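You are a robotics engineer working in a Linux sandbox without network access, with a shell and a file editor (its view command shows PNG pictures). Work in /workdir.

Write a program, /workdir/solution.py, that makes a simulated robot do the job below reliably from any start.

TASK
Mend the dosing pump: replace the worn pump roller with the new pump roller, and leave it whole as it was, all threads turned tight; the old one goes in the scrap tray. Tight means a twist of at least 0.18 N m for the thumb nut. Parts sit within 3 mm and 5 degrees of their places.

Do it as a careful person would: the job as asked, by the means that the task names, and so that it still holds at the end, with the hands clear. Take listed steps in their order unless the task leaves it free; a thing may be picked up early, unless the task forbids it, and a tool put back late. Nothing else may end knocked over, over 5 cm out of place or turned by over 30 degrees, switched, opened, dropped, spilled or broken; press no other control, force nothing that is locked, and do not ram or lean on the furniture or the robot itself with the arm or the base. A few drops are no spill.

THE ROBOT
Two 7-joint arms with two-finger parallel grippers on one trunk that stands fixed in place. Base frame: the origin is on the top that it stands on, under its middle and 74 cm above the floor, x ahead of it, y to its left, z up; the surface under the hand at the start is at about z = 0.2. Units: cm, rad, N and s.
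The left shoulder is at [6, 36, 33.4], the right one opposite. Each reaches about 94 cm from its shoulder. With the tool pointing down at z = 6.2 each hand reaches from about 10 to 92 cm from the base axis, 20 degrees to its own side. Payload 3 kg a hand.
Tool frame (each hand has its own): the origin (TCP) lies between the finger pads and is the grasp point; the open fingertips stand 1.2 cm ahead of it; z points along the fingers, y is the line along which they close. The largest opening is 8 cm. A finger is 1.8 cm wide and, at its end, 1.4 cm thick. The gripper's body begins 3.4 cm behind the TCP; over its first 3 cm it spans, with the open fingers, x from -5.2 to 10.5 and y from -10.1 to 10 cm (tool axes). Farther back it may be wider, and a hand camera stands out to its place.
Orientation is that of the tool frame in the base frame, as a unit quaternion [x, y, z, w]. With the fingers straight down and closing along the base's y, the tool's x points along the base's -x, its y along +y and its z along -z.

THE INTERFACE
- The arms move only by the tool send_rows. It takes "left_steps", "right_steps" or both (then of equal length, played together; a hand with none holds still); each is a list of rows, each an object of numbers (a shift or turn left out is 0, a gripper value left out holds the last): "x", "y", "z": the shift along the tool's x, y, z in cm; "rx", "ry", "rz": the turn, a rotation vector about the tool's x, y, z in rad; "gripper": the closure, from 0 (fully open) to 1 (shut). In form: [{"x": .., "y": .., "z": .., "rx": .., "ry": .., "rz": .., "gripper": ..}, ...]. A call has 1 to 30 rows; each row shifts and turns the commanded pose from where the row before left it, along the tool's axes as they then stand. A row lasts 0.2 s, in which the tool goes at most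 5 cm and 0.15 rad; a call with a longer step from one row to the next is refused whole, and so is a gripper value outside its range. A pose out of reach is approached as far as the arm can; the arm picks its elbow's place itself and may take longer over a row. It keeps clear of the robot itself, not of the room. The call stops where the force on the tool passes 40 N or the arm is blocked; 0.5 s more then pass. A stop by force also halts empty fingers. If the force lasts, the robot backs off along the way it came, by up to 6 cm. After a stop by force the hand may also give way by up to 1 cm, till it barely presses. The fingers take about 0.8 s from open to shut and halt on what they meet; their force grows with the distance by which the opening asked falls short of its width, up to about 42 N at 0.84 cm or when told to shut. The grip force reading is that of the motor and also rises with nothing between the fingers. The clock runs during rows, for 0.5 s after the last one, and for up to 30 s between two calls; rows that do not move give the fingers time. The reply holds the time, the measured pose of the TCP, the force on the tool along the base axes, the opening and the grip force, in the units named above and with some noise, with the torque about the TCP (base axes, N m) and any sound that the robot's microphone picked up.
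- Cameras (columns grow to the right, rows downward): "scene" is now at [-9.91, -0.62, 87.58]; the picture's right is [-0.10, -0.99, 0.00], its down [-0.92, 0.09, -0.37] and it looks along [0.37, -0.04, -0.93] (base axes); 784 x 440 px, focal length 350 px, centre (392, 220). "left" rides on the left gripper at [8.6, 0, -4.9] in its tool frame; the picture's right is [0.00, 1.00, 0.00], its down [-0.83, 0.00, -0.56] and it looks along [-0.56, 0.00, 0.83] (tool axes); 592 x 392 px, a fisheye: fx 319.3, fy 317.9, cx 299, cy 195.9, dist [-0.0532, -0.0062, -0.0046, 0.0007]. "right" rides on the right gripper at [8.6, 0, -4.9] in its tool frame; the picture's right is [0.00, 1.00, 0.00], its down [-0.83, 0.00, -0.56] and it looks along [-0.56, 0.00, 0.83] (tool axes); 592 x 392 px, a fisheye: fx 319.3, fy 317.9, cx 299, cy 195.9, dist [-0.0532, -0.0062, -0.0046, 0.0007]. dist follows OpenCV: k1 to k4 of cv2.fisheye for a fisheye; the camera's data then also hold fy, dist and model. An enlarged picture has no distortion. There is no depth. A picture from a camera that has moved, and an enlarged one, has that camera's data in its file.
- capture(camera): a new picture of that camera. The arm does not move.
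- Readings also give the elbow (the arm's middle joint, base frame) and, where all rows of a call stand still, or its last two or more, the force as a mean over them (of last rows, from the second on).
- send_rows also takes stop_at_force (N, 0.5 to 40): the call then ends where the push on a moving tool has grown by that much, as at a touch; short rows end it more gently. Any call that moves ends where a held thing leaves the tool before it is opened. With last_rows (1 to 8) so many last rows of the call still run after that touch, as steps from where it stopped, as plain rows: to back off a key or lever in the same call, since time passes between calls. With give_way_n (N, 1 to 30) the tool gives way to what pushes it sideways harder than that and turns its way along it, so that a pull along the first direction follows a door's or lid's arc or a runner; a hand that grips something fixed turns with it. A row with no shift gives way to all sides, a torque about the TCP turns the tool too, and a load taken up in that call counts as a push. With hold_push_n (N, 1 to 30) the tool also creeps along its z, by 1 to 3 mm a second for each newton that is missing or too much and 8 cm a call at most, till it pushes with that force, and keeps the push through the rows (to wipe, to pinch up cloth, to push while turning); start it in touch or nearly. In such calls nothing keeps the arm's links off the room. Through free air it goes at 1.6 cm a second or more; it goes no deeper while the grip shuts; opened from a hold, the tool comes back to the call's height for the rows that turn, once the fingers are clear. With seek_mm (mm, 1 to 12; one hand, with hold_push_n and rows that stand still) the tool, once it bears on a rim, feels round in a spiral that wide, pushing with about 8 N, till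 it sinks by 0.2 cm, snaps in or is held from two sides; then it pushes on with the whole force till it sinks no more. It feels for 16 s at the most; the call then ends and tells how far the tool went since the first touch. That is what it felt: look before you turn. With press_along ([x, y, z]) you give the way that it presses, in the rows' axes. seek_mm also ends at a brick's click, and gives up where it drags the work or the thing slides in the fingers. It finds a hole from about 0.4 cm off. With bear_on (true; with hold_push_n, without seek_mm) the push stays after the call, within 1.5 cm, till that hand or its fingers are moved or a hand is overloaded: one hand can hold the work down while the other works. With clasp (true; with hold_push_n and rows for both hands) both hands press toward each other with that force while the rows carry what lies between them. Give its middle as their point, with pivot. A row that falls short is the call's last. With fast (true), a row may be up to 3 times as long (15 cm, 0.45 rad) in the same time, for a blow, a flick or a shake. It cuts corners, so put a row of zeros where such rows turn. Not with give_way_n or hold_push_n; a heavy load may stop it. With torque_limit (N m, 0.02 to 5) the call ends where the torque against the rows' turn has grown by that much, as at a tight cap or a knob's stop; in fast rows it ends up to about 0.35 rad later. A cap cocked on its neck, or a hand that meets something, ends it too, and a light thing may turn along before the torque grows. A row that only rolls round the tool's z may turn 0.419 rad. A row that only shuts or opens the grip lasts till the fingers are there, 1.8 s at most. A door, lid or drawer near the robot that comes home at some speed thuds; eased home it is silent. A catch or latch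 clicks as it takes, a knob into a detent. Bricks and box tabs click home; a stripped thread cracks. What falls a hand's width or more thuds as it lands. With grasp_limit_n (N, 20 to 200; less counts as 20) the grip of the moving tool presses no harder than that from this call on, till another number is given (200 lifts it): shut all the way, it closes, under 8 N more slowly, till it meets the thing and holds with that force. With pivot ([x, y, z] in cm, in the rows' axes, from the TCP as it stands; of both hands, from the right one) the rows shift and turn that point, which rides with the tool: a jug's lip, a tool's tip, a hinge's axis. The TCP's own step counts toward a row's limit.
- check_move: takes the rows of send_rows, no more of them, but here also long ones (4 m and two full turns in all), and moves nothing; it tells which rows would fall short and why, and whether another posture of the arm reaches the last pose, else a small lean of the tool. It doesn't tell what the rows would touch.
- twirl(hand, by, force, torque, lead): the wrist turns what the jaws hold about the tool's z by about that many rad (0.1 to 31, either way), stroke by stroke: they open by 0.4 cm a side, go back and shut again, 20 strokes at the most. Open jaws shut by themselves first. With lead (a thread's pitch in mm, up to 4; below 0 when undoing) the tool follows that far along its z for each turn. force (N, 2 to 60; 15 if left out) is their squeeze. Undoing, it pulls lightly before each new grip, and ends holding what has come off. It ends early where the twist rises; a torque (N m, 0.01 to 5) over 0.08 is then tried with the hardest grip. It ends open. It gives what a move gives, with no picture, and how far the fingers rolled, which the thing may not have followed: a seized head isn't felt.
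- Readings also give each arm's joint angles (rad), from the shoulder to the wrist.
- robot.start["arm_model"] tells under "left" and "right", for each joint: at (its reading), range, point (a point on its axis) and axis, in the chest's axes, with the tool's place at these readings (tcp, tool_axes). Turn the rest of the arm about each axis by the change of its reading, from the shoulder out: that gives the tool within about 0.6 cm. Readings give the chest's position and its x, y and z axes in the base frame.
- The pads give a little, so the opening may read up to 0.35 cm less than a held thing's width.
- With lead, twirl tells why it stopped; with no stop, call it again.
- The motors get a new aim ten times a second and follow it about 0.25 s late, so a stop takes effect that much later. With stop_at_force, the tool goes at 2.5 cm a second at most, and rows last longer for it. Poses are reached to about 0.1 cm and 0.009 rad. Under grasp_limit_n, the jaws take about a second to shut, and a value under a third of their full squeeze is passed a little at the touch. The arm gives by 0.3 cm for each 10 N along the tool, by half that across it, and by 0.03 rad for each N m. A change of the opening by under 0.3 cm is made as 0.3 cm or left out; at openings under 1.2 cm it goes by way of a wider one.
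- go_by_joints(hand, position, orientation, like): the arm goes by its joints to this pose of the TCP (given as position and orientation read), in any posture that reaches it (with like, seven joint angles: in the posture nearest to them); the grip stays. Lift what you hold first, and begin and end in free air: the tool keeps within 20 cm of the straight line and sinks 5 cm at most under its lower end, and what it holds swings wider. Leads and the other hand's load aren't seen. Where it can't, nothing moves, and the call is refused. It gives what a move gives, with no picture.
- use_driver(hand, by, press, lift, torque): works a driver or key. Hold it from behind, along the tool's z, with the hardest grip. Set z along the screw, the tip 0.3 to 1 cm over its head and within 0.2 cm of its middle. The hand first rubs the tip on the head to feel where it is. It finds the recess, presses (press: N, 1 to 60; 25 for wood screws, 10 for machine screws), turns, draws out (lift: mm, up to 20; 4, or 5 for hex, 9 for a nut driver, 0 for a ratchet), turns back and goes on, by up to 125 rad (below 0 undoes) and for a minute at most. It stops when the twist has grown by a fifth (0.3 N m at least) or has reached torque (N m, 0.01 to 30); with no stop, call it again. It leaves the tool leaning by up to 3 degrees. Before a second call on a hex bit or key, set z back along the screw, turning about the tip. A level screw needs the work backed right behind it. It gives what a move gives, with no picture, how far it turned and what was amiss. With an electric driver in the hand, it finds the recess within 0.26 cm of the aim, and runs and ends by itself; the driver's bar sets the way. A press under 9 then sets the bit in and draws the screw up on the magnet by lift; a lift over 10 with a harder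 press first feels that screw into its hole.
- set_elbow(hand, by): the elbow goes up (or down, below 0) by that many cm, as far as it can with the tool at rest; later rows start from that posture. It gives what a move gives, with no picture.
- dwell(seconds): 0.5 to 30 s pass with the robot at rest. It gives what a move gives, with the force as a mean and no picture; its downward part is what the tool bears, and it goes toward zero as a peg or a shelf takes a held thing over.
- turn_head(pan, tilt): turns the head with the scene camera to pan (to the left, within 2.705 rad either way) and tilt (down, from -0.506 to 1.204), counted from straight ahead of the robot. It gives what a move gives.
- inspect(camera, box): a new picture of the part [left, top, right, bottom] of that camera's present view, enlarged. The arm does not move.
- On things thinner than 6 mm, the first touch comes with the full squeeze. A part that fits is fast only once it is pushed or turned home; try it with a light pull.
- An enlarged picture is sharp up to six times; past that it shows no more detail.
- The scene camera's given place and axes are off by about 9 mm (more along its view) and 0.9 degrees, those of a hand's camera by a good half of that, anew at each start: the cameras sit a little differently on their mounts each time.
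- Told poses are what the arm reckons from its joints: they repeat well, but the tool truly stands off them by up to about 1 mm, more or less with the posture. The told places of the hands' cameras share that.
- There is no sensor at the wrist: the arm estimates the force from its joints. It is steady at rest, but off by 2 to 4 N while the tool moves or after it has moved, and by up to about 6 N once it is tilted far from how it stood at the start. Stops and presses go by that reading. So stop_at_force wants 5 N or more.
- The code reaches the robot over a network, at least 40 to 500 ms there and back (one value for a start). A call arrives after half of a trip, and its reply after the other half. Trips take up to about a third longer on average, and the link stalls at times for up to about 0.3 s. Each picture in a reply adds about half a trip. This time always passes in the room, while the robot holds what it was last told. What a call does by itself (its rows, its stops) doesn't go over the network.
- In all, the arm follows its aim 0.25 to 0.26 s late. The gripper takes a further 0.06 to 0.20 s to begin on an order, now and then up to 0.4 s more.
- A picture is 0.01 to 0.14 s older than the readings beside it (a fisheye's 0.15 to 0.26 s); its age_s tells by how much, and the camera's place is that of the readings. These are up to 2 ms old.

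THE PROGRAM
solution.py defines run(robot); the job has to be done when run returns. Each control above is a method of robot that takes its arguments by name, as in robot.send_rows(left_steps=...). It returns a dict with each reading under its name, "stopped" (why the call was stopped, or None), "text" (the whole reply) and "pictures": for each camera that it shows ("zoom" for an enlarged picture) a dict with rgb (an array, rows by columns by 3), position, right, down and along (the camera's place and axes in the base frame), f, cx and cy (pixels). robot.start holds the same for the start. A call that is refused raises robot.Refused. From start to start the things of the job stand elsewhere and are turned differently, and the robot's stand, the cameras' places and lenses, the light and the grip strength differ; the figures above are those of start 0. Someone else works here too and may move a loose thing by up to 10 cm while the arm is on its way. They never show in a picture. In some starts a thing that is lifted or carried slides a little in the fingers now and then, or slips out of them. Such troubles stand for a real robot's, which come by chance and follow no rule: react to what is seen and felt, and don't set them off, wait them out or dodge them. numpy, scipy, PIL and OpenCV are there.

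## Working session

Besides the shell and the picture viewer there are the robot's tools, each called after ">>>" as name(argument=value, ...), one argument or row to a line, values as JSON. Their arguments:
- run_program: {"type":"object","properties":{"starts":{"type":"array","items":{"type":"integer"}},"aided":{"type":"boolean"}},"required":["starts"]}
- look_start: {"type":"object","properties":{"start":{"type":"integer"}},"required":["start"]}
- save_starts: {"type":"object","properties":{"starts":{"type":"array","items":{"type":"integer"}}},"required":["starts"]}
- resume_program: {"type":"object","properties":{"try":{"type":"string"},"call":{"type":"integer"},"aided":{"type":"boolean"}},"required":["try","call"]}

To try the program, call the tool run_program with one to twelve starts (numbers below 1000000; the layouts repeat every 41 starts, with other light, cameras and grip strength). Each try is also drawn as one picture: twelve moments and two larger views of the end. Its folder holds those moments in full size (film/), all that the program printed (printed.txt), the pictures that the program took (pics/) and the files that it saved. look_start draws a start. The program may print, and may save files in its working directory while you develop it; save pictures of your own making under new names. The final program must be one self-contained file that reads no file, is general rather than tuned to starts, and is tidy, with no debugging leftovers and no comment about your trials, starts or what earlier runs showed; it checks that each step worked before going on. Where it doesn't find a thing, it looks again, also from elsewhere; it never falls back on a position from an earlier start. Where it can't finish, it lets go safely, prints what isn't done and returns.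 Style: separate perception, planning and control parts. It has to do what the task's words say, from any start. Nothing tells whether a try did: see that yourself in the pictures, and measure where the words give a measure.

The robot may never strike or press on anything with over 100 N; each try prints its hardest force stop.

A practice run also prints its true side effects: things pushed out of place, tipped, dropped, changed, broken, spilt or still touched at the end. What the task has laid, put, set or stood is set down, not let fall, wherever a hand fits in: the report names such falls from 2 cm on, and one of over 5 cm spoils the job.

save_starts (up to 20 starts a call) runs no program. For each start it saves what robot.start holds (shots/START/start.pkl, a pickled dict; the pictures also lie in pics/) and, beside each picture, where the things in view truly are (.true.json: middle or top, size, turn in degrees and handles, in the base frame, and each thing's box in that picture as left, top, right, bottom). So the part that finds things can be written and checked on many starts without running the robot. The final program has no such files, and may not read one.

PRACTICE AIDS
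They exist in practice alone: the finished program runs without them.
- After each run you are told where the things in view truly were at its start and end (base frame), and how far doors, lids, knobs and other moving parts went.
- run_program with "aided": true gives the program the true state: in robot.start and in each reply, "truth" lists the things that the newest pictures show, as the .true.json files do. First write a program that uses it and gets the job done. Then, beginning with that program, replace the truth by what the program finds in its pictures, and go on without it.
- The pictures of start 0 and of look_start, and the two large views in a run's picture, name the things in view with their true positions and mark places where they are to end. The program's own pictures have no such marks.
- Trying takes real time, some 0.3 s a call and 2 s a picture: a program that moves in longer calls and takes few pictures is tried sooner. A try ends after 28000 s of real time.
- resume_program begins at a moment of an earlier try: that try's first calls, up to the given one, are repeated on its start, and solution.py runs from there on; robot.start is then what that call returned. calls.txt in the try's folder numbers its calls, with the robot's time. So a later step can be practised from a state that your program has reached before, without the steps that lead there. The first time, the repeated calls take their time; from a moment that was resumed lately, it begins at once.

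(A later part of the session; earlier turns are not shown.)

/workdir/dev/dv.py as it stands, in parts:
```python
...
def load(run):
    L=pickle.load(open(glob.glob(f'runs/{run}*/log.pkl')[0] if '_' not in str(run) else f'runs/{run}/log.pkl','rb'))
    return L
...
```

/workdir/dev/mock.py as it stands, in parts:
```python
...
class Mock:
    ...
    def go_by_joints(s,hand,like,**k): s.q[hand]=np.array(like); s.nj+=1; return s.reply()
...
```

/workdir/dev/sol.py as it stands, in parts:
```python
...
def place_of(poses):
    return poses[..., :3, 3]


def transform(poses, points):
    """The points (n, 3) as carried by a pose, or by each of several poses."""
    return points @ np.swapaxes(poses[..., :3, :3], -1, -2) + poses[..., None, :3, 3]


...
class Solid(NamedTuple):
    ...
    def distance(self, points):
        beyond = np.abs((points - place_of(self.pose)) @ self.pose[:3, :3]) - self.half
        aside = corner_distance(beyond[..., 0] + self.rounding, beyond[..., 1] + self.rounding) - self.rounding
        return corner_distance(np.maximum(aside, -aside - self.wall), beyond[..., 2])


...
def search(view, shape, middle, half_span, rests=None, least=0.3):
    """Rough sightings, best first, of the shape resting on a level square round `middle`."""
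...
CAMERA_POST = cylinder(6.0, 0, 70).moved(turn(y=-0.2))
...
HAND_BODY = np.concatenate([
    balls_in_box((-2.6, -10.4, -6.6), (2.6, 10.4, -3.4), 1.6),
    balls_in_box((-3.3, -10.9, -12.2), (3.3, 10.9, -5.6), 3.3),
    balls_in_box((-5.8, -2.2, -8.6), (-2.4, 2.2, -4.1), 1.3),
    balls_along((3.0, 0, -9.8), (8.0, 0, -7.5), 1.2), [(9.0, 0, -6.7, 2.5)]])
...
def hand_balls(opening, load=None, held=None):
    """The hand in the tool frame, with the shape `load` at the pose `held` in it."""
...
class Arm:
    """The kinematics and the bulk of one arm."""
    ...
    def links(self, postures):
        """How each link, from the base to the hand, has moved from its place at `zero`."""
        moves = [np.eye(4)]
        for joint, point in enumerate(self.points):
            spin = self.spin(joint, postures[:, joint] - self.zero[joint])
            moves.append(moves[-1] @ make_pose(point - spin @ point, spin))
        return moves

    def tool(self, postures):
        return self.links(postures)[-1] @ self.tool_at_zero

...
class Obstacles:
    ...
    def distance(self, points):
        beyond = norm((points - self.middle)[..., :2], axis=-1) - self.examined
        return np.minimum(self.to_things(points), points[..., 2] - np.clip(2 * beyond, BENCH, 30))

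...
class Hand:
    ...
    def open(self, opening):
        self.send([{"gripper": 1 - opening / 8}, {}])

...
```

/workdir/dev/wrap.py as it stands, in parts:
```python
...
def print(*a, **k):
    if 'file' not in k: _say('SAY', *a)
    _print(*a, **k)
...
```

```bash
cd /workdir && cat src/1_geometry.py src/2_models.py src/3_perception.py
```

```text
"""Mends the dosing pump: nuts and cover off, worn roller into the scrap tray, new roller in, pump closed again.

The file has five parts: geometry, models of the things, perception, planning and control.
Lengths are in cm, angles in rad; a pose is a 4 x 4 matrix, in the base frame unless said otherwise.
"""
from contextlib import suppress
from dataclasses import dataclass, field, replace
from functools import partial
from itertools import islice, product
from typing import NamedTuple

import cv2
import numpy as np
from numpy.lib.stride_tricks import sliding_window_view
from numpy.linalg import inv, norm
from scipy.interpolate import interp1d
from scipy.spatial.distance import cdist
from scipy.spatial.transform import Rotation, Slerp

# ======================================================================================================
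# Geometry
# ======================================================================================================

UP = np.array([0.0, 0.0, 1.0])


def unit(vectors):
    return vectors / (norm(vectors, axis=-1, keepdims=True) + 1e-12)


def rotation(vectors):
    return Rotation.from_rotvec(vectors).as_matrix()


def rotation_vector(poses):
    return Rotation.from_matrix(poses[..., :3, :3]).as_rotvec()


def make_pose(position, axes=np.eye(3)):
    pose = np.zeros(np.shape(axes)[:-2] + (4, 4))
    pose[..., :3, :3], pose[..., :3, 3], pose[..., 3, 3] = axes, position, 1
    return pose


def shift(x=0.0, y=0.0, z=0.0):
    return make_pose([x, y, z])


def turn(x=0.0, y=0.0, z=0.0):
    return make_pose(0, rotation([x, y, z]))


def place_of(poses):
    return poses[..., :3, 3]


def transform(poses, points):
    """The points (n, 3) as carried by a pose, or by each of several poses."""
    return points @ np.swapaxes(poses[..., :3, :3], -1, -2) + poses[..., None, :3, 3]


def lean_of(pose):
    return np.arccos(np.clip(pose[2, 2], -1, 1))


def evenly(count, whole=2 * np.pi):
    return np.arange(count) * whole / count


def lathe(*rings, y=0.0):
    """Points on circles (height, radius) round an upright axis."""
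    round_about = np.stack([np.cos(evenly(36)), np.sin(evenly(36)), np.zeros(36)], 1)
    return np.concatenate([radius * round_about + [0, y, height] for height, radius in rings])


def rounded_rectangle(height, half_x, half_y, radius):
    corner = lathe((height, radius))
    return corner + np.sign(corner + 1e-9) * [half_x - radius, half_y - radius, 0]


def grid(half_span, step):
    """A level square of points round the origin, with x along its columns and -y along its rows."""
    line = np.arange(-round(half_span / step), round(half_span / step) + 1) * step
    x, y = np.meshgrid(line, -line)
    return np.stack([x, y, np.zeros_like(x)], -1)


class Solid(NamedTuple):
    """A box with rounded upright edges; rounded all the way, it is a cylinder."""
    pose: np.ndarray
    half: np.ndarray
    rounding: float
    wall: float                                # if less than its half width, it is hollow

    def moved(self, pose):
        return self._replace(pose=pose @ self.pose)

    def distance(self, points):
        beyond = np.abs((points - place_of(self.pose)) @ self.pose[:3, :3]) - self.half
        aside = corner_distance(beyond[..., 0] + self.rounding, beyond[..., 1] + self.rounding) - self.rounding
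        return corner_distance(np.maximum(aside, -aside - self.wall), beyond[..., 2])


def corner_distance(a, b):
    return np.sqrt(np.maximum(a, 0) ** 2 + np.maximum(b, 0) ** 2) + np.minimum(np.maximum(a, b), 0)


def box(half_x, half_y, foot, top, x=0.0, y=0.0, rounding=0.0, wall=np.inf):
    return Solid(shift(x, y, (foot + top) / 2), np.array([half_x, half_y, (top - foot) / 2]), rounding, wall)


def cylinder(radius, foot, top, x=0.0, y=0.0, wall=np.inf):
    return box(radius, radius, foot, top, x, y, radius, wall)


# ======================================================================================================
# Models of the things
# ======================================================================================================

BENCH = 0.2                                    # height of the mat that the job stands on


def hue(*shares):
    """A colour, as a function that tells how much each pixel is of it, whatever the light."""
    def likeness(rgb):
        return np.clip(1.25 - norm((rgb + 2) / (rgb + 2).sum(-1, keepdims=True) - np.float32(shares), axis=-1) / 0.2, 0, 1)
    return likeness


def lightness(rgb):
    return 1.5 * np.log(rgb.sum(-1) + 60)


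def warmth(rgb):
    return 2 * np.log((rgb[..., 0] + 30) / (rgb[..., 2] + 30))


YELLOW, BLUE = hue(0.52, 0.42, 0.06), hue(0.10, 0.28, 0.62)
BROWN, RED = hue(0.52, 0.30, 0.18), hue(0.72, 0.14, 0.14)
CREAM = warmth
PALE = lightness                               # may be lighter or darker than what lies behind it


@dataclass(eq=False)
class Shape:
    """What a thing looks like and how it is handled. Its origin is the middle of its foot."""
    pieces: list                               # (colour, points): convex bodies that make up the outline
    solids: list                               # what the robot has to keep clear of
    rests: list                                # the poses that it takes on a level top at height 0
    grain: float                               # size of a pixel when searching for it
    circles: list = field(default_factory=list)  # (colour, points, +1 on an upper / -1 on a lower face)
    sure: float = 0.52                         # the score that nothing else reaches from close by
    width: float = 0.0                         # where the fingers take it
    waist: float = 0.0                         # height of the middle of what the fingers take
    grip: float = 0.0                          # height of the TCP when it is taken from above
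    reversible: bool = False                   # the same either way up

    def __post_init__(self):
        points = np.concatenate([points for _, points in self.pieces])
        self.colours = list(dict.fromkeys(colour for colour, _ in self.pieces + [c[:2] for c in self.circles]))
        self.points = points
        self.height = np.ptp(points[:, 2])
        self.middle = (points.min(0) + points.max(0)) / 2
        self.radius = norm(points - self.middle, axis=1).max()

    def middle_at(self, pose):
        return pose[:3, :3] @ self.middle + place_of(pose)

    def top_at(self, pose):
        return np.append(self.middle_at(pose)[:2], transform(pose, self.points)[:, 2].max())


def on_bench(point):
    return np.append(point[:2], BENCH)


def round_about(point):
    """The point and six more, a hand's span away all round it."""
    return [point, *(point + lathe((0, 18))[::6])]


def turned(pose, count, whole=2 * np.pi):
    return [turn(z=angle) @ pose for angle in evenly(count, whole)]


def roller_shape(colour, sure):
    return Shape(
        pieces=[(colour, lathe((0, 0.95), (0.05, 1.0), (2.15, 1.0), (2.2, 0.95)))],
        circles=[(PALE, lathe((1.1 + side * depth, radius)), side) for side in (-1, 1)
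                 for depth, radius in ((0.97, 0.31), (1.1, 0.97))],
        solids=[cylinder(1.0, 0, 2.2)],
        rests=[np.eye(4)] + turned(shift(-1.1, 0, 1.0) @ turn(y=np.pi / 2), 12, np.pi),
        grain=0.1, sure=sure, width=2.0, waist=1.1, grip=2.4, reversible=True)


STUDS = [shift(0, 6, 7.1), shift(0, -6, 7.1)]  # the seats of the nuts and of the cover on the pump
COVER_SEAT = shift(z=6.6)
ROTOR_TOP, STUD_TOP, PIN_CIRCLE = 5.6, 8.3, 2.2
PIN = cylinder(0.25, 0, 2.1)
TRAY_FLOOR = 0.35

NEW_ROLLER, WORN_ROLLER = roller_shape(PALE, 0.68), roller_shape(BROWN, 0.5)
NUT = Shape(
    pieces=[(YELLOW, lathe((0, 0.98), (0.34, 0.98))), (YELLOW, lathe((0.34, 0.65), (1.96, 0.65))),
            (YELLOW, lathe((1.96, 1.12), (2.11, 1.275), (3.45, 1.275), (3.6, 1.11)))],
    solids=[cylinder(0.98, 0, 3.6), cylinder(1.28, 2.0, 3.6)],
    rests=[np.eye(4), shift(z=3.6) @ turn(y=np.pi)] + turned(shift(-1.8, 0, 0.97) @ turn(y=1.44), 24),
    grain=0.14, width=2.52, waist=2.8, grip=3.1)
KNOB = (BLUE, lathe((2.3, 1.09), (3.45, 1.09), (3.56, 1.04), (3.6, 0.94)))
COVER = Shape(
    pieces=[KNOB] + [(BLUE, lathe((0, 1.2), (0.5, 1.2), y=y)) for y in (-6, 6)]
    + [(BLUE, np.array(list(product((-0.8, 0.8), (4.3 * side, 6 * side), (0, 0.5))))) for side in (-1, 1)],
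    solids=[cylinder(4.35, 0, 2.0), box(1.2, 7.2, 0, 0.5, rounding=1.2), cylinder(1.1, 2.0, 3.6)],
    rests=turned(np.eye(4), 30, np.pi), grain=0.25, width=2.16, waist=3.0, grip=3.45)
PUMP = Shape(
    pieces=[(colour, transform(stud, points)) for stud in STUDS for colour, points in NUT.pieces]
    + [(BLUE, transform(COVER_SEAT, KNOB[1]))],
    solids=[box(5.0, 7.3, 0, 5.0, rounding=0.4), box(1.5, 9.8, -1, 0.7), box(1.5, 1.7, 0, 6.7, x=5.3),
            cylinder(4.35, 0, ROTOR_TOP), cylinder(4.35, 0, 6.6, wall=1.1)]
    + [cylinder(radius, 0, top, y=y) for y in (-6, 6) for radius, top in ((0.9, 6.6), (0.3, STUD_TOP))],
    rests=turned(np.eye(4), 36, np.pi), grain=0.3)
TRAY = Shape(
    pieces=[(RED, np.concatenate([rounded_rectangle(0, 4.3, 5.05, 1.0), rounded_rectangle(2.1, 4.65, 5.4, 1.2)]))],
    solids=[box(4.3, 5.05, 0, TRAY_FLOOR, rounding=1.0), box(4.65, 5.4, 0, 2.2, rounding=1.0, wall=0.5)],
    rests=turned(np.eye(4), 24, np.pi), grain=0.35)
BOARD = turn(y=0.52)                           # a leaflet is a board that leans back from its lower edge
SHEET = transform(BOARD, np.array(list(product([0], (-21, 21), (0, 30.5)))))
LEAFLET = Shape(
    pieces=[(CREAM, SHEET), (PALE, SHEET)],
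    solids=[box(3.5, 21.5, 0, 31, x=3).moved(BOARD), box(5, 21.5, 0, 16, x=15)],
    rests=turned(np.eye(4), 120), grain=0.5)


# ======================================================================================================
# Perception
# ======================================================================================================

LEVEL = np.array([1, 1, 0, 0, 0, 0.2])         # how far a fit may shift along and turn about each axis
RESTING = np.array([1, 1, 0.1, 0.02, 0.02, 0.3])
LOOSE = np.array([1, 1, 0.15, 0.06, 0.06, 0.3])
SLID = np.array([0.15, 0.03, 0.15, 0, 0, 0.05])
SWIVELLED = np.array([0.15, 0.03, 0.15, 0.005, 0.08, 0.05])
SHIFTED = np.array([2, 2, 2, 0, 0, 0.03])
FREE = np.array([1, 1, 1, 0.3, 0.3, 0.3])
MOUNT_PLAY = np.array([0.6, 0.6, 1.0, 0.012, 0.012, 0.012, 0.012])


@dataclass
class View:
    """A picture and the camera that took it."""
    rgb: np.ndarray
    pose: np.ndarray
    focal: np.ndarray
    centre: np.ndarray
    fisheye: list = None

    @classmethod
    def of(cls, picture):
        axes = np.transpose([picture["right"], picture["down"], picture["along"]])
        return cls(np.float32(picture["rgb"]), make_pose(picture["position"], axes),
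                   np.array([picture["f"], picture.get("fy", picture["f"])]),
                   np.array([picture["cx"], picture["cy"]]) - 0.5, picture.get("dist"))

    @property
    def eye(self):
        return place_of(self.pose)

    def corrected(self, mount):
        """The view with the camera's error (shift, turn, share of focal length) taken out."""
        return replace(self, pose=self.pose @ make_pose(mount[:3], rotation(mount[3:6])),
                       focal=self.focal * (1 + mount[6]))

    def project(self, points):
        rays = (points - self.eye) @ self.pose[:3, :3]
        angle = np.minimum(np.arctan2(norm(rays[..., :2], axis=-1, keepdims=True), rays[..., 2:]), 1.5)
        radius = np.tan(angle) if self.fisheye is None else angle * np.polyval([*self.fisheye[::-1], 1], angle ** 2)
        return unit(rays[..., :2]) * radius * self.focal + self.centre

    def shows(self, points, border=0):
        pixels = self.project(points)
        return ((pixels > border) & (pixels < np.array(self.rgb.shape[1::-1]) - 1 - border)).all(-1)

    def sample(self, pixels):
        return cv2.remap(self.rgb, np.float32(pixels), None, cv2.INTER_LINEAR, borderMode=cv2.BORDER_REPLICATE)

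    def from_above(self, middle, half_span, grain):
        """The picture as if the camera looked straight down, true to scale at the height of `middle`."""
        points = middle + grid(half_span, grain)
        offset = (self.eye - points[0, 0]) / grain
        return View(self.sample(self.project(points)), make_pose(self.eye) @ turn(x=np.pi),
                    np.full(2, offset[2]), offset[:2] * [1, -1])


class Outline(NamedTuple):
    points: np.ndarray                         # in the shape's own frame
    pixels: np.ndarray
    normals: np.ndarray                        # outward, in the picture
    colours: np.ndarray                        # indices into the shape's colours


class Sighting(NamedTuple):
    score: float
    pose: np.ndarray


def outline(view, shape, pose):
    """Evenly spaced points on the edges that the shape shows at this pose."""
    eye = transform(inv(pose), view.eye[None])[0]
    facing = [(colour, points) for colour, points, side in shape.circles if side * unit(eye - points[0])[2] > 0.3]
    spacing = 1.5 * shape.grain * view.focal[0] / norm(eye - shape.middle)
    loops, hulls = [], []
    for colour, points in shape.pieces + facing:
        pixels = view.project(transform(pose, points))
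        order = cv2.convexHull(np.float32(pixels), returnPoints=False)[:, 0]
        after = np.roll(order, -1)
        sides = pixels[after] - pixels[order]
        normals = unit(sides[:, ::-1] * [1, -1])
        way = np.append(0, np.cumsum(norm(sides, axis=1) + 1e-6))
        at = np.interp(evenly(np.clip(int(way[-1] / spacing), 4, 200), way[-1]), way, np.arange(len(way)))
        side, share = at.astype(int), at[:, None] % 1
        spaced = [values[order[side]] * (1 - share) + values[after[side]] * share for values in (points, pixels)]
        loops.append((*spaced, normals[side], np.full(len(at), shape.colours.index(colour)), np.full(len(at), len(loops))))
        hulls.append((normals, (normals * pixels[order]).sum(1)))
    points, pixels, normals, colours, loop = map(np.concatenate, zip(*loops))
    keep = np.ones(len(points), bool)
    for index, (outward, offsets) in enumerate(hulls[:len(shape.pieces)]):
        outside = (pixels @ outward.T - offsets).max(1)
        apart = (loop == index) | (colours != shape.colours.index(shape.pieces[index][0]))
        keep &= np.where(loop < len(shape.pieces), apart | (outside > 0.4 * spacing), outside < -0.4 * spacing)
    return Outline(points[keep], pixels[keep], normals[keep], colours[keep])


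def edge_field(rgb, colour):
    """Edges as complex numbers of size 0 to 1 that point out of the colour; for PALE the angle is doubled."""
    smooth = cv2.GaussianBlur(colour(rgb), (0, 0), 0.9)
    slope = -(cv2.Sobel(smooth, -1, 1, 0) + 1j * cv2.Sobel(smooth, -1, 0, 1)) / 8
    size = np.abs(slope) + 1e-6
    return (slope / size) ** (2 if colour is PALE else 1) * size / np.hypot(size, 0.06)


def search(view, shape, middle, half_span, rests=None, least=0.3):
    """Rough sightings, best first, of the shape resting on a level square round `middle`."""
    middle = middle + shape.middle[2] * UP
    above = view.eye[2] - middle[2]
    if above < 1.5 * shape.height:
        return []
    tile = int(np.clip(4 * above / shape.height, 8, 60)) // 2 * 2 + 1
    border = int(2.2 * shape.radius / shape.grain) + tile
    flat = view.from_above(middle, half_span + border * shape.grain, shape.grain)
    ground = middle - shape.middle[2] * UP + grid(half_span + border * shape.grain, shape.grain)
    fields = np.stack([edge_field(flat.rgb, colour) for colour in shape.colours])
    fields = np.complex64(fields * view.shows(ground + shape.middle[2] * UP))
    windows = sliding_window_view(fields, (tile, tile), axis=(1, 2))
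    powers = np.array([2 if colour is PALE else 1 for colour in shape.colours])
    to_edge = cv2.distanceTransform(np.uint8(np.abs(fields[0]) < 0.7), cv2.DIST_C, 3)
    sightings = []
    for row, column in product(range(border + tile // 4, len(ground) - border + tile // 2, tile), repeat=2):
        if to_edge[row, column] > tile / 2 + shape.radius / shape.grain:
            continue
        for rest in rests or shape.rests:
            edges = outline(flat, shape, make_pose(ground[row, column]) @ rest)
            left, top = np.clip(np.rint(edges.pixels).astype(int) - tile // 2, 0, windows.shape[1] - 1).T
            wanted = np.complex64((edges.normals @ [1, -1j]) ** powers[edges.colours])
            scores = np.tensordot(wanted, windows[edges.colours, top, left], 1).real / len(wanted)
            down, right = np.array(np.unravel_index(scores.argmax(), scores.shape)) - tile // 2
            if scores.max() > least:
                sightings.append(Sighting(scores.max(), make_pose(ground[row + down, column + right]) @ rest))
    return best_first(sightings)


def distinct(sightings, shape, each=1):
    """The sightings, with at most `each` of them for one and the same place."""
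    kept = []
    for sighting in sightings:
        middle = shape.middle_at(sighting.pose)
        if sum(norm(shape.middle_at(other.pose) - middle) < shape.radius for other in kept) < each:
            kept.append(sighting)
            yield sighting


def find_edges(view, shape, pose, reach):
    """The outline moved onto the picture's edges within `reach` cm, and how clear each is (0 to 1)."""
    edges = outline(view, shape, pose)
    reach = max(reach * view.focal[0] / norm(view.eye - shape.middle_at(pose)), 1.0)
    steps = np.arange(-round(4 * reach) - 8, round(4 * reach) + 9) / 4
    across = edges.pixels[:, None] + steps[:, None] * edges.normals[:, None]
    along = edges.normals[:, None, ::-1] * [1, -1]
    before, middle, after = (view.sample(across + side * along) for side in (-1, 0, 1))
    profile = (before + middle + after) / 3
    change = norm(profile[:, 4:-12] - profile[:, 12:-4], axis=-1)
    straight = change ** 2 / (change ** 2 + 2 * norm((after - before)[:, 8:-8], axis=-1) ** 2 + 4)
    contrast = np.zeros_like(change)
    for index, colour in enumerate(shape.colours):
        tones = colour(profile[edges.colours == index])
        fall = tones[:, :-16] - tones[:, 16:]
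        contrast[edges.colours == index] = np.clip(np.abs(fall) / 0.15 if colour is PALE else fall / 0.35, 0, 1)
    peak = np.pad((change[:, 1:-1] >= change[:, :-2]) & (change[:, 1:-1] >= change[:, 2:]), ((0, 0), (1, 1)))
    clarity = peak * contrast * straight
    best = (clarity * np.sqrt(change) * np.exp(-0.5 * (steps[8:-8] / reach) ** 2)).argmax(1)
    each = np.arange(len(best))
    return (edges._replace(pixels=across[each, best + 8]),
            clarity[each, best] * view.shows(transform(pose, edges.points), 3))


def fit_edges(shape, arrangement, play, reach):
    """Finds the values, each of about the size in `play`, at which the shape's edges match the pictures.

    `arrangement(values)` gives pairs of a view and the shape's pose in it. Returns the values and a score.
    """
    values = np.zeros(len(play))
    for reach in np.geomspace(reach, 0.8 * shape.grain, 7):
        found = [find_edges(view, shape, pose, reach) for view, pose in arrangement(values * play)]

        def misfit(trial):
            return np.concatenate([((view.project(transform(pose, edges.points)) - edges.pixels) * edges.normals).sum(1)
                                   for (view, pose), (edges, _) in zip(arrangement(trial * play), found)])

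        errors, clarity = misfit(values), np.concatenate([clarity for _, clarity in found]) + 1e-6
        slopes = np.array([(misfit(values + nudge) - errors) / 1e-3 for nudge in 1e-3 * np.eye(len(play))])
        step = np.zeros(len(play))
        for _ in range(6):
            left = errors + step @ slopes
            usual = max(np.average(np.sqrt(np.abs(left)), weights=clarity ** 2) ** 2, 0.3)
            weighted = slopes * clarity ** 2 / (1 + (left / (1.5 * usual)) ** 2) / (4 * usual) ** 2
            step = np.linalg.solve(weighted @ slopes.T + np.eye(len(play)), -weighted @ errors - values)
        values += step
    return values * play, np.mean([match(view, shape, pose) for view, pose in arrangement(values * play)])


def match(view, shape, pose):
    """The share of the shape's edges that the picture shows right where they should be."""
    return find_edges(view, shape, pose, 0.8 * shape.grain)[1].mean()


def nudged(shape, pose, values, axes=np.eye(3)):
    about = make_pose(shape.middle_at(pose), axes)
    return about @ make_pose(values[:3], rotation(values[3:])) @ inv(about) @ pose


def refine(views, shape, pose, play, reach=None, axes=np.eye(3)):
    """Fits a roughly known pose to the views; `play` counts along and about `axes`."""
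    values, score = fit_edges(shape, lambda values: product(views, [nudged(shape, pose, values, axes)]),
                              play, reach or 3 * shape.grain)
    return Sighting(score, nudged(shape, pose, values, axes))


def fit_askew(views, shape, sightings):
    """Fits a thing that may lie any way, by refining poses scattered round the best sightings so far."""
    random = np.random.default_rng(0)
    for _ in range(120):
        sightings = best_first(sightings)[:5]
        pose = sightings[random.integers(len(sightings))].pose
        tipped = pose @ shift(z=shape.waist) @ turn(*random.normal(0, 0.3, 3)) @ shift(z=-shape.waist)
        nearer = random.normal(0, 1.2) * unit(views[0].eye - place_of(pose))
        sightings.append(refine(views, shape, make_pose(nearer) @ tipped, FREE, 6 * shape.grain))
    return best_of(sightings)


def best_first(sightings):
    return sorted(sightings, key=lambda sighting: -sighting.score)


def best_of(sightings):
    return max(sightings, key=lambda sighting: sighting.score, default=Sighting(0.0, None))


def spot(view, shape, middle, half_span, play=RESTING, rests=None, possible=bool):
    """The best sighting in one view of a thing that rests near `middle`."""
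    rough = filter(possible, search(view, shape, middle, half_span, rests))
    return best_of(refine([view], shape, sighting.pose, play) for sighting in islice(distinct(rough, shape, 2), 4))


def is_white(view, shape, pose):
    """Whether the inside of the outline is colourless and light."""
    pixels = outline(view, shape, pose).pixels
    inside = view.sample((0.75 * pixels + 0.25 * pixels.mean(0))[None])[0]
    return is_grey(inside).mean() > 0.8 and np.percentile(inside, 80) > 0.9 * min(np.median(view.rgb), 150)


def is_grey(rgb):
    return np.ptp(rgb, axis=-1) < 0.3 * rgb.max(-1) + 8


def settled(views, shape, pose, before):
    """The fitted pose made unique: upright if it nearly is, and turned as before or with its y level."""
    if shape.reversible and lean_of(pose) > np.pi / 2:
        pose = pose @ shift(z=shape.height) @ turn(y=np.pi)
    if lean_of(pose) < 0.08:
        upright = nudged(shape, pose, np.append(np.zeros(3), np.cross(pose[:3, 2], UP)))
        pose = refine(views, shape, upright, LEVEL + [0, 0, 1, 0, 0, 0]).pose
    if shape in (COVER, TRAY):
        return max(pose, pose @ turn(z=np.pi), key=lambda option: option[:3, 1] @ before[:3, 1])
    return pose @ turn(z=np.arctan2(pose[2, 1], pose[2, 0]))


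def calibrate(views, shape, pose):
    """The error of a hand's camera and the true sighting, from views of a thing that rests near the pose."""
    foot = on_bench(place_of(pose))
    system, offsets = [0.01 * np.eye(5)], [np.zeros(5)]
    for view in views:
        score, appears = best_of(spot(view, shape, foot + rise * UP, 4, SHIFTED, [make_pose(-foot) @ pose])
                                 for rise in (-1.5, 0, 1.5))
        if appears is not None:
            system.append(score ** 4 * np.hstack([-view.pose[:3, :3], np.eye(3, 2)]))
            offsets.append(score ** 4 * (shape.middle_at(appears) - shape.middle_at(pose)))
    rough = np.linalg.lstsq(np.concatenate(system), np.concatenate(offsets), rcond=None)[0]
    mount, pose = np.append(rough[:3], np.zeros(4)), shift(*rough[3:]) @ pose

    def arrangement(values):
        return [(view.corrected(mount + values[:7]), nudged(shape, pose, values[7:])) for view in views]

    values, score = fit_edges(shape, arrangement, np.append(MOUNT_PLAY, LEVEL), 0.7)
    return mount + values[:7], Sighting(score, nudged(shape, pose, values[7:]))


def bare_radius(view, points):
    """How far round each of the points on the bench the view shows it bare."""
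    middle, half_span, grain = points.mean(0), np.ptp(points, axis=0).max() / 2 + 8, 0.25
    flat = view.from_above(middle, half_span, grain)
    bare = is_grey(flat.rgb) & (np.abs(edge_field(flat.rgb, PALE)) < 0.75) & view.shows(middle + grid(half_span, grain))
    columns, rows = np.rint(flat.project(points)).astype(int).T
    return grain * cv2.distanceTransform(np.uint8(bare), cv2.DIST_L2, 3)[rows, columns]
```

```bash
cd /workdir && cat dev/dv.py | head -60; ls dev; cat > dev/refus.py <<'EOF'
import sys,re,glob,pickle,numpy as np
sys.path.insert(0,'/workdir/dev')
from sol import *
np.set_printoptions(precision=2,suppress=True,linewidth=200)
NAMES=['sh','upper','elbow','fore1','fore2','foreside','crown','cable']
def parts(arm,q,w=4):
    mv=arm.links(q[None]); out={'trunk':arm.trunk}
    for n,(l,b) in zip(NAMES,arm.limbs): out[n]=np.column_stack([transform(mv[l],b[:,:3])[0],b[:,3]])
    T=(mv[-1]@arm.tool_at_zero)[0]
    H=HAND_BODY
    out['hand']=np.column_stack([transform(T,H[:-1,:3]),H[:-1,3]]); out['cam']=np.column_stack([transform(T,H[-1:,:3]),H[-1:,3]])
    F=hand_balls(w)[len(H):]; out['fing']=np.column_stack([transform(T,F[:,:3]),F[:,3]])
    return out
def gap(a,b): return (cdist(a[:,:3],b[:,:3])-a[:,3:]-b[:,3]).min()
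def pairs(arms,Q,side):
    o='left' if side=='right' else 'right'
    A=parts(arms[side],Q[side]); B=parts(arms[o],Q[o]); r=[]
    for n,a in A.items():
        if n=='trunk': continue
        for m,b in B.items(): r.append((gap(a,b),n+'/o.'+m))
        r.append(((CAMERA_POST.distance(a[:,:3])-a[:,3]).min(),n+'/post'))
        if n in('fore2','foreside','crown','cable','hand','cam','fing'):
            for m in('trunk','sh'): r.append((gap(a,A[m]),n+'/'+m))
        if n in('crown','cable','hand','cam','fing'): r.append((gap(a,A['upper']),n+'/upper'))
        if n in('hand','cam','fing'):
            for m in('fore1','fore2','foreside'): r.append((gap(a,A[m]),n+'/'+m))
    return sorted(r)
def events(d):
    s=int(d.split('start')[-1]); st=pickle.load(open(f'/workdir/shots/{s%41}/start.pkl','rb'))
    arms={k:Arm(st,k) for k in('left','right')}; Q={k:np.array(st[k+'_joint angles']) for k in arms}
    L=open(d+'/out.txt').read().split('\n')
    for i,l in enumerate(L):
        m=re.search(r'\.\d+ (\w+) ([lr]) .* q \[(.*?)\]',l)
        if m:
            side={'l':'left','r':'right'}[m[2]]; Q[side]=np.array(m[3].split(),float); yield 'ok',l,arms,dict(Q),side,''
        m=re.search(r"REFUSED go_by_joints.*'hand': '(\w+)'.*'like': \[(.*?)\]",l)
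        if m:
            yield 'no',l,arms,{**Q,m[1]:np.array(m[2].split(','),float)},m[1],L[i+1]
if __name__=='__main__':
  for d in sorted(glob.glob(sys.argv[1])):
    for k,l,arms,Q,side,nx in events(d):
        if k=='no':
            w=re.search(r'would meet ([^;]*);.*?by (.*?);',nx)
            print(d[5:],l.split()[0],side[0],Q[side],place_of(arms[side].tool(Q[side][None])[0]).round(),' '.join(f'{n}:{g:.1f}' for g,n in pairs(arms,Q,side)[:4]),w and w.groups())
EOF
python dev/refus.py 'runs/01[12]*'
```

```text
import sys,json,pickle,time,glob; sys.path.insert(0,'dev')
from sol import *
np.set_printoptions(precision=2,suppress=True,linewidth=170)
def yaw(T): return np.degrees(np.arctan2(T[1,0],T[0,0]))
def shot(s):
    d=pickle.load(open(f'shots/{s}/start.pkl','rb'))
    t=sum((json.load(open(f'shots/{s}/pics/000_{c}.true.json'))['things'] for c in('scene','left','right')),[])
    return d,(lambda n:[x for x in t if x['name']==n])
def draw(v,items,centre=None,half=None,size=400,label=''):
    if centre is None:
        px=v.project(transform(items[0][1],items[0][0].points)); centre=(px.min(0)+px.max(0))/2; half=half or np.ptp(px,axis=0).max()*0.75
    k=size/2/half; M=np.array([[k,0,size/2-k*centre[0]],[0,k,size/2-k*centre[1]]])
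    im=np.uint8(cv2.warpAffine(v.rgb,M,(size,size),flags=cv2.INTER_CUBIC).clip(0,255)).copy()
    for (sh,T),col in zip(items,[(255,0,255),(0,255,0),(0,255,255),(255,128,0)]*9):
        for p in outline(v,sh,T).pixels: cv2.circle(im,tuple(np.rint(M@[*p,1]).astype(int).tolist()),1,col,-1)
    cv2.putText(im,str(label),(4,16),0,0.5,(255,0,0),2)
    return im
def sheet(ims,cols,path='dev/a.png'):
    ims=list(ims)
    while len(ims)%cols: ims.append(ims[0]*0)
    cv2.imwrite(path,np.vstack([np.hstack(ims[k:k+cols]) for k in range(0,len(ims),cols)])[...,::-1])
def tr(e,name):
    t=e['truth']; t=t['things'] if isinstance(t,dict) else t
    return [x for x in t if x['name']==name]
def load(run):
    L=pickle.load(open(glob.glob(f'runs/{run}*/log.pkl')[0] if '_' not in str(run) else f'runs/{run}/log.pkl','rb'))
    return L
def view(e,raw=False,L=None):
    p=dict(e['pic']); p['rgb']=cv2.imdecode(p['png'],1); v=View.of(p)
    if raw: return v
    if e['cam']=='scene': return replace(v,pose=make_pose(-e['head_error'])@v.pose)
    m=(L[-1] if L else e)['mount'][e['cam']]
    return v if m is None else v.corrected(m)
__pycache__
a.png
a.py
base.py
build.sh
cal1.py
cam.py
dv.py
ed.py
kin.py
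l.sh
lm.py
m0.png
m1.png
m2.png
m3.png
m4.png
map.py
mock.py
mock2.py
mont.py
s.sh
short.sh
sol.py
stat.sh
summ.py
t10.py
t2.py
t3.py
t4.py
t5.py
t6.py
t7.py
t8.py
t9.py
t_scene.py
vis.py
wrap.py
x_hand.py
011_start17 [102] l [ 0.87  0.12  0.27  2.99  2.44 -0.05 -1.3 ] [17. 25.  5.] hand/trunk:1.5 cam/trunk:2.2 hand/fore2:2.8 crown/upper:3.3 ("the robot's body", '3.7 cm and 0.087 rad')
011_start17 [124] l [ 0.76  0.13 -0.26  2.96 -2.58 -0.06 -3.2 ] [17. 25.  5.] hand/trunk:1.5 cam/trunk:2.2 crown/upper:3.3 fing/trunk:3.6 ("the robot's body", '1.9 cm and 0.07 rad')
011_start17 [146] l [ 1.22  0.13  0.31  2.98  2.44 -0.06 -2.75] [12. 21.  5.] cam/trunk:1.3 cable/trunk:2.9 hand/trunk:3.0 crown/upper:3.8 ("the robot's body", '3.2 cm and 0.07 rad')
011_start17 [171] l [ 1.16  0.13 -0.31  2.98 -2.44 -0.06  1.45] [12. 21.  5.] cam/trunk:1.3 hand/fore2:2.6 cable/trunk:2.9 hand/trunk:3.0 ("the robot's body", '3.1 cm and 0.087 rad')
011_start17 [194] l [ 0.79  0.15  0.16  2.92  2.84 -0.08 -1.9 ] [17. 25.  5.] hand/trunk:1.5 cam/trunk:2.2 hand/fore2:2.9 crown/upper:3.2 ("the robot's body", '2.8 cm and 0.052 rad')
011_start28 [51] l [-1.58  1.26  1.62  2.87 -1.48  1.21  0.44] [36. 23. 14.] hand/foreside:4.3 hand/fore2:4.9 fore2/sh:5.0 cam/fore2:6.0 None
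011_start28 [54] l [-1.7   1.25  1.65  2.89 -1.41  1.28  0.4 ] [35. 27. 14.] fore2/sh:4.2 hand/foreside:4.4 hand/fore2:5.0 cam/fore2:5.9 None
011_start28 [58] l [-2.08  0.5   1.94  2.85 -1.42  0.44  0.2 ] [44. 33. 17.] hand/foreside:5.1 hand/fore2:5.2 cam/fore2:5.6 fore2/sh:5.9 None
011_start28 [107] l [-1.53  0.76  1.53  2.91 -1.37  0.78  0.75] [34. 25.  9.] hand/foreside:3.7 fore2/sh:3.8 hand/fore2:4.2 cam/fore2:7.0 None
011_start28 [110] l [-1.66  0.07  1.85  2.91 -1.35  0.08  0.33] [36. 22. 10.] fore2/sh:3.9 hand/foreside:4.6 hand/fore2:5.2 cam/fore2:5.8 None
011_start28 [112] l [-1.64 -0.09  1.88  2.83 -1.89 -0.15  0.24] [32. 20. 10.] hand/foreside:4.9 hand/fore2:5.2 cam/fore2:5.7 fore2/sh:7.1 None
011_start28 [668] l [ 1.4  -0.05 -1.75  2.79 -2.11 -0.38 -0.71] [36. 32. 14.] hand/fore2:4.4 crown/sh:5.6 cam/foreside:6.2 hand/foreside:6.8 None
011_start28 [670] l [ 1.37 -0.43 -1.85  2.77 -1.87 -0.28 -0.53] [42. 32. 18.] hand/fore2:4.7 cam/fore2:6.3 cam/foreside:6.3 hand/foreside:6.9 None
012_start1 [6] r [ 1.4  -0.12  0.28  1.81  0.28  1.05 -0.25] [-5. 23. 54.] foreside/post:-3.1 fore2/post:2.2 hand/o.upper:3.5 hand/o.elbow:4.1 ('the other arm', '2.0 cm and 0.052 rad')
012_start17 [684] r [ 0.9   0.67  0.49  2.07 -0.57  0.34 -0.1 ] [13. 24.  6.] hand/o.trunk:2.3 fing/o.trunk:3.2 crown/o.trunk:4.4 hand/fore2:5.1 ("the robot's body", '0.3 cm and 0.052 rad')
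012_start17 [700] r [ 1.23  0.6   0.2   2.1  -0.02  0.29 -0.55] [13. 24.  6.] hand/o.trunk:2.3 fing/o.trunk:3.3 hand/foreside:4.0 foreside/post:4.0 ("the robot's body", '2.9 cm and 0.07 rad')
012_start17 [719] r [ 0.59  0.85  0.81  2.02 -0.99  0.52  0.05] [13. 24.  6.] hand/o.trunk:2.3 fing/o.trunk:3.4 crown/o.trunk:4.5 hand/fore2:5.1 ("the robot's body", '4.2 cm and 0.105 rad')
012_start17 [734] r [ 0.3   1.25  1.19  1.98 -1.46  0.91  0.25] [13. 24.  6.] hand/o.trunk:2.3 fing/o.trunk:3.3 crown/o.trunk:4.4 hand/fore2:5.2 ("the robot's body", '0.3 cm and 0.035 rad')
012_start17 [752] r [ 1.54  0.59 -0.08  2.07  0.47  0.36 -1.05] [13. 24.  6.] foreside/post:0.8 hand/o.trunk:2.4 hand/fore2:3.3 fing/o.trunk:3.6 ("the robot's body", '0.5 cm and 0.052 rad')
012_start17 [760] r [ 1.21  0.6   0.22  2.1  -0.08  0.28 -0.45] [13. 25.  6.] hand/o.trunk:2.3 fing/o.trunk:3.2 foreside/post:4.1 hand/foreside:4.2 ("the robot's body", '1.0 cm and 0.07 rad')
012_start17 [778] r [ 1.57  0.59 -0.11  2.07  0.49  0.35 -1.  ] [13. 24.  6.] foreside/post:0.4 hand/o.trunk:2.3 hand/fore2:3.4 fing/o.trunk:3.5 ("the robot's body", '2.1 cm and 0.052 rad')
012_start17 [798] r [ 0.6   0.84  0.8   2.02 -1.02  0.51  0.2 ] [13. 24.  6.] hand/o.trunk:2.3 fing/o.trunk:3.1 crown/o.trunk:4.4 hand/fore2:5.2 ("the robot's body", '0.4 cm and 0.07 rad')
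012_start17 [846] r [ 0.89  0.68  0.5   2.07 -0.64  0.35  0.05] [13. 24.  6.] hand/o.trunk:2.3 fing/o.trunk:2.9 crown/o.trunk:4.4 hand/fore2:5.1 ("the robot's body", '4.6 cm and 0.052 rad')
012_start28 [633] l [ 1.98  0.22 -1.32  2.72  2.09 -0.15  0.55] [41. 27. 14.] hand/foreside:4.0 hand/fore2:4.7 cam/fore2:6.3 foreside/sh:6.8 None
012_start28 [699] l [ 1.44 -0.07 -0.35  2.86  1.37 -0.03 -2.52] [30.  8. 14.] hand/foreside:3.8 hand/fore2:4.6 foreside/sh:5.6 foreside/trunk:6.5 None
012_start28 [1119] l [-1.96 -0.33  1.53  2.7  -2.47 -0.55 -2.6 ] [31. 42. 13.] hand/foreside:4.0 hand/fore2:4.7 hand/sh:5.6 crown/sh:6.5 None
012_start28 [1156] l [-2.22  1.47  1.84  2.9  -1.29  1.53 -2.45] [35. 42. 19.] hand/foreside:3.7 fore2/sh:3.9 hand/fore2:4.4 foreside/sh:9.8 None
012_start28 [1188] l [ 0.52  0.24  0.53  2.81  2.52 -0.47 -3.05] [20. 26.  8.] hand/trunk:3.0 cam/trunk:5.0 cable/trunk:5.0 hand/fore2:5.4 None
012_start28 [1203] l [-0.32  0.14  0.85  2.87  2.77 -0.5   0.1 ] [19. 33. 11.] hand/trunk:2.4 crown/sh:3.2 fing/trunk:3.7 crown/trunk:4.6 ("the robot's body", '0.7 cm and 0.035 rad')
012_start28 [1261] l [ 0.1   0.2   0.38  2.81  2.79 -0.55 -0.05] [19. 34. 10.] hand/trunk:2.2 fing/trunk:3.5 hand/fore2:5.1 cam/fore2:5.5 ("the robot's body", '1.4 cm and 0.035 rad')
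012_start28 [1286] l [ 0.76  0.22  0.26  2.79  2.63 -0.45 -3.2 ] [20. 26.  8.] hand/trunk:3.1 cable/trunk:5.2 cam/trunk:5.3 hand/fore2:5.4 None
012_start28 [1342] l [ 0.79  0.23  0.23  2.79  2.63 -0.44 -3.2 ] [20. 26.  8.] hand/trunk:3.1 cable/trunk:5.2 cam/trunk:5.2 hand/fore2:5.4 None
012_start28 [1396] l [ 0.79  0.23  0.22  2.79  2.63 -0.44 -3.2 ] [20. 26.  8.] hand/trunk:3.1 cable/trunk:5.2 cam/trunk:5.3 hand/fore2:5.4 ("the robot's body", '0.4 cm and 0.017 rad')
012_start28 [1464] l [ 0.26  0.3   0.82  2.84  2.34 -0.51 -2.85] [20. 26.  8.] hand/trunk:3.1 hand/foreside:4.7 foreside/sh:4.8 cable/trunk:5.1 None
012_start28 [1507] l [ 0.24  0.3   0.84  2.84  2.34 -0.51 -2.85] [20. 26.  8.] hand/trunk:3.1 hand/foreside:4.7 foreside/sh:4.7 cable/trunk:5.1 ("the robot's body", '0.5 cm and 0.017 rad')
012_start28 [1532] l [-0.46  0.3   1.06  2.93  2.42 -0.48  0.55] [18. 34.  8.] foreside/sh:1.6 hand/trunk:1.7 fing/trunk:2.5 crown/sh:2.5 ("the robot's body", '2.3 cm and 0.07 rad')
012_start28 [1853] l [ 1.22 -0.02 -1.37  2.57 -2.66 -0.17 -3.1 ] [43. 35. 16.] hand/fore2:5.4 hand/foreside:5.7 crown/sh:9.2 crown/upper:12.4 None
012_start28 [1962] l [ 2.54 -0.21 -1.98  2.89  2.62 -0.53  0.3 ] [19. 33. 10.] crown/sh:1.6 hand/trunk:2.5 fing/trunk:3.8 foreside/sh:3.9 None
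012_start28 [2026] l [ 2.55 -0.21 -1.99  2.89  2.62 -0.53  0.3 ] [19. 33. 10.] crown/sh:1.7 hand/trunk:2.5 fing/trunk:3.8 foreside/sh:3.9 ("the robot's body", '0.3 cm and 0.0 rad')
012_start28 [2045] l [-0.53 -0.69  0.89  2.94 -0.84  0.52  0.57] [43. 35. 25.] hand/foreside:4.0 fore2/sh:4.4 hand/fore2:4.7 elbow/post:5.7 None
012_start28 [2048] l [-0.73 -0.65  1.19  2.9  -1.37  0.18  0.9 ] [42. 27. 18.] hand/foreside:3.7 hand/fore2:3.7 elbow/post:4.3 fore2/sh:4.9 None
012_start28 [2050] l [-0.92 -0.6   1.49  2.86 -1.9  -0.15  1.22] [32. 23. 10.] hand/fore2:2.9 hand/foreside:4.1 elbow/post:4.2 crown/sh:5.4 None
012_start28 [2054] l [-1.12 -0.56  1.79  2.82 -2.43 -0.49  1.55] [20. 26.  8.] hand/fore2:2.6 hand/trunk:3.2 crown/sh:3.8 elbow/post:5.1 None
012_start4 [3] l [ 0.81 -0.35 -0.02  2.15 -0.08  1.27 -0.79] [40.  4. 45.] hand/o.foreside:-6.2 hand/o.crown:-5.8 crown/o.foreside:-4.0 hand/o.fore2:-4.0 ('the other arm', '1.1 cm and 0.035 rad')
012_start4 [3] l [ 0.8  -0.31 -0.06  2.09 -0.01  1.25 -0.83] [42.  3. 46.] hand/o.crown:-6.5 hand/o.foreside:-5.9 hand/o.fore2:-4.6 fing/o.crown:-3.2 ('the other arm', '2.7 cm and 0.087 rad')
012_start4 [3] l [ 0.89 -0.26 -0.13  2.08 -0.02  1.2  -0.76] [43.  2. 45.] hand/o.foreside:-7.1 hand/o.crown:-6.9 hand/o.fore2:-6.0 cable/o.foreside:-4.9 ('the other arm', '4.7 cm and 0.14 rad')
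012_start4 [3] l [ 0.84 -0.33 -0.07  2.12 -0.08  1.18 -0.7 ] [42.  3. 47.] hand/o.crown:-7.4 hand/o.foreside:-6.4 hand/o.fore2:-5.6 cable/o.foreside:-3.0 ('the other arm', '4.2 cm and 0.105 rad')
012_start4 [3] l [ 0.83 -0.34  0.01  2.11 -0.07  1.37 -0.79] [37.  3. 46.] hand/o.foreside:-6.7 hand/o.crown:-3.9 crown/o.foreside:-3.7 cable/o.foreside:-3.3 ('the other arm', '2.9 cm and 0.087 rad')
```

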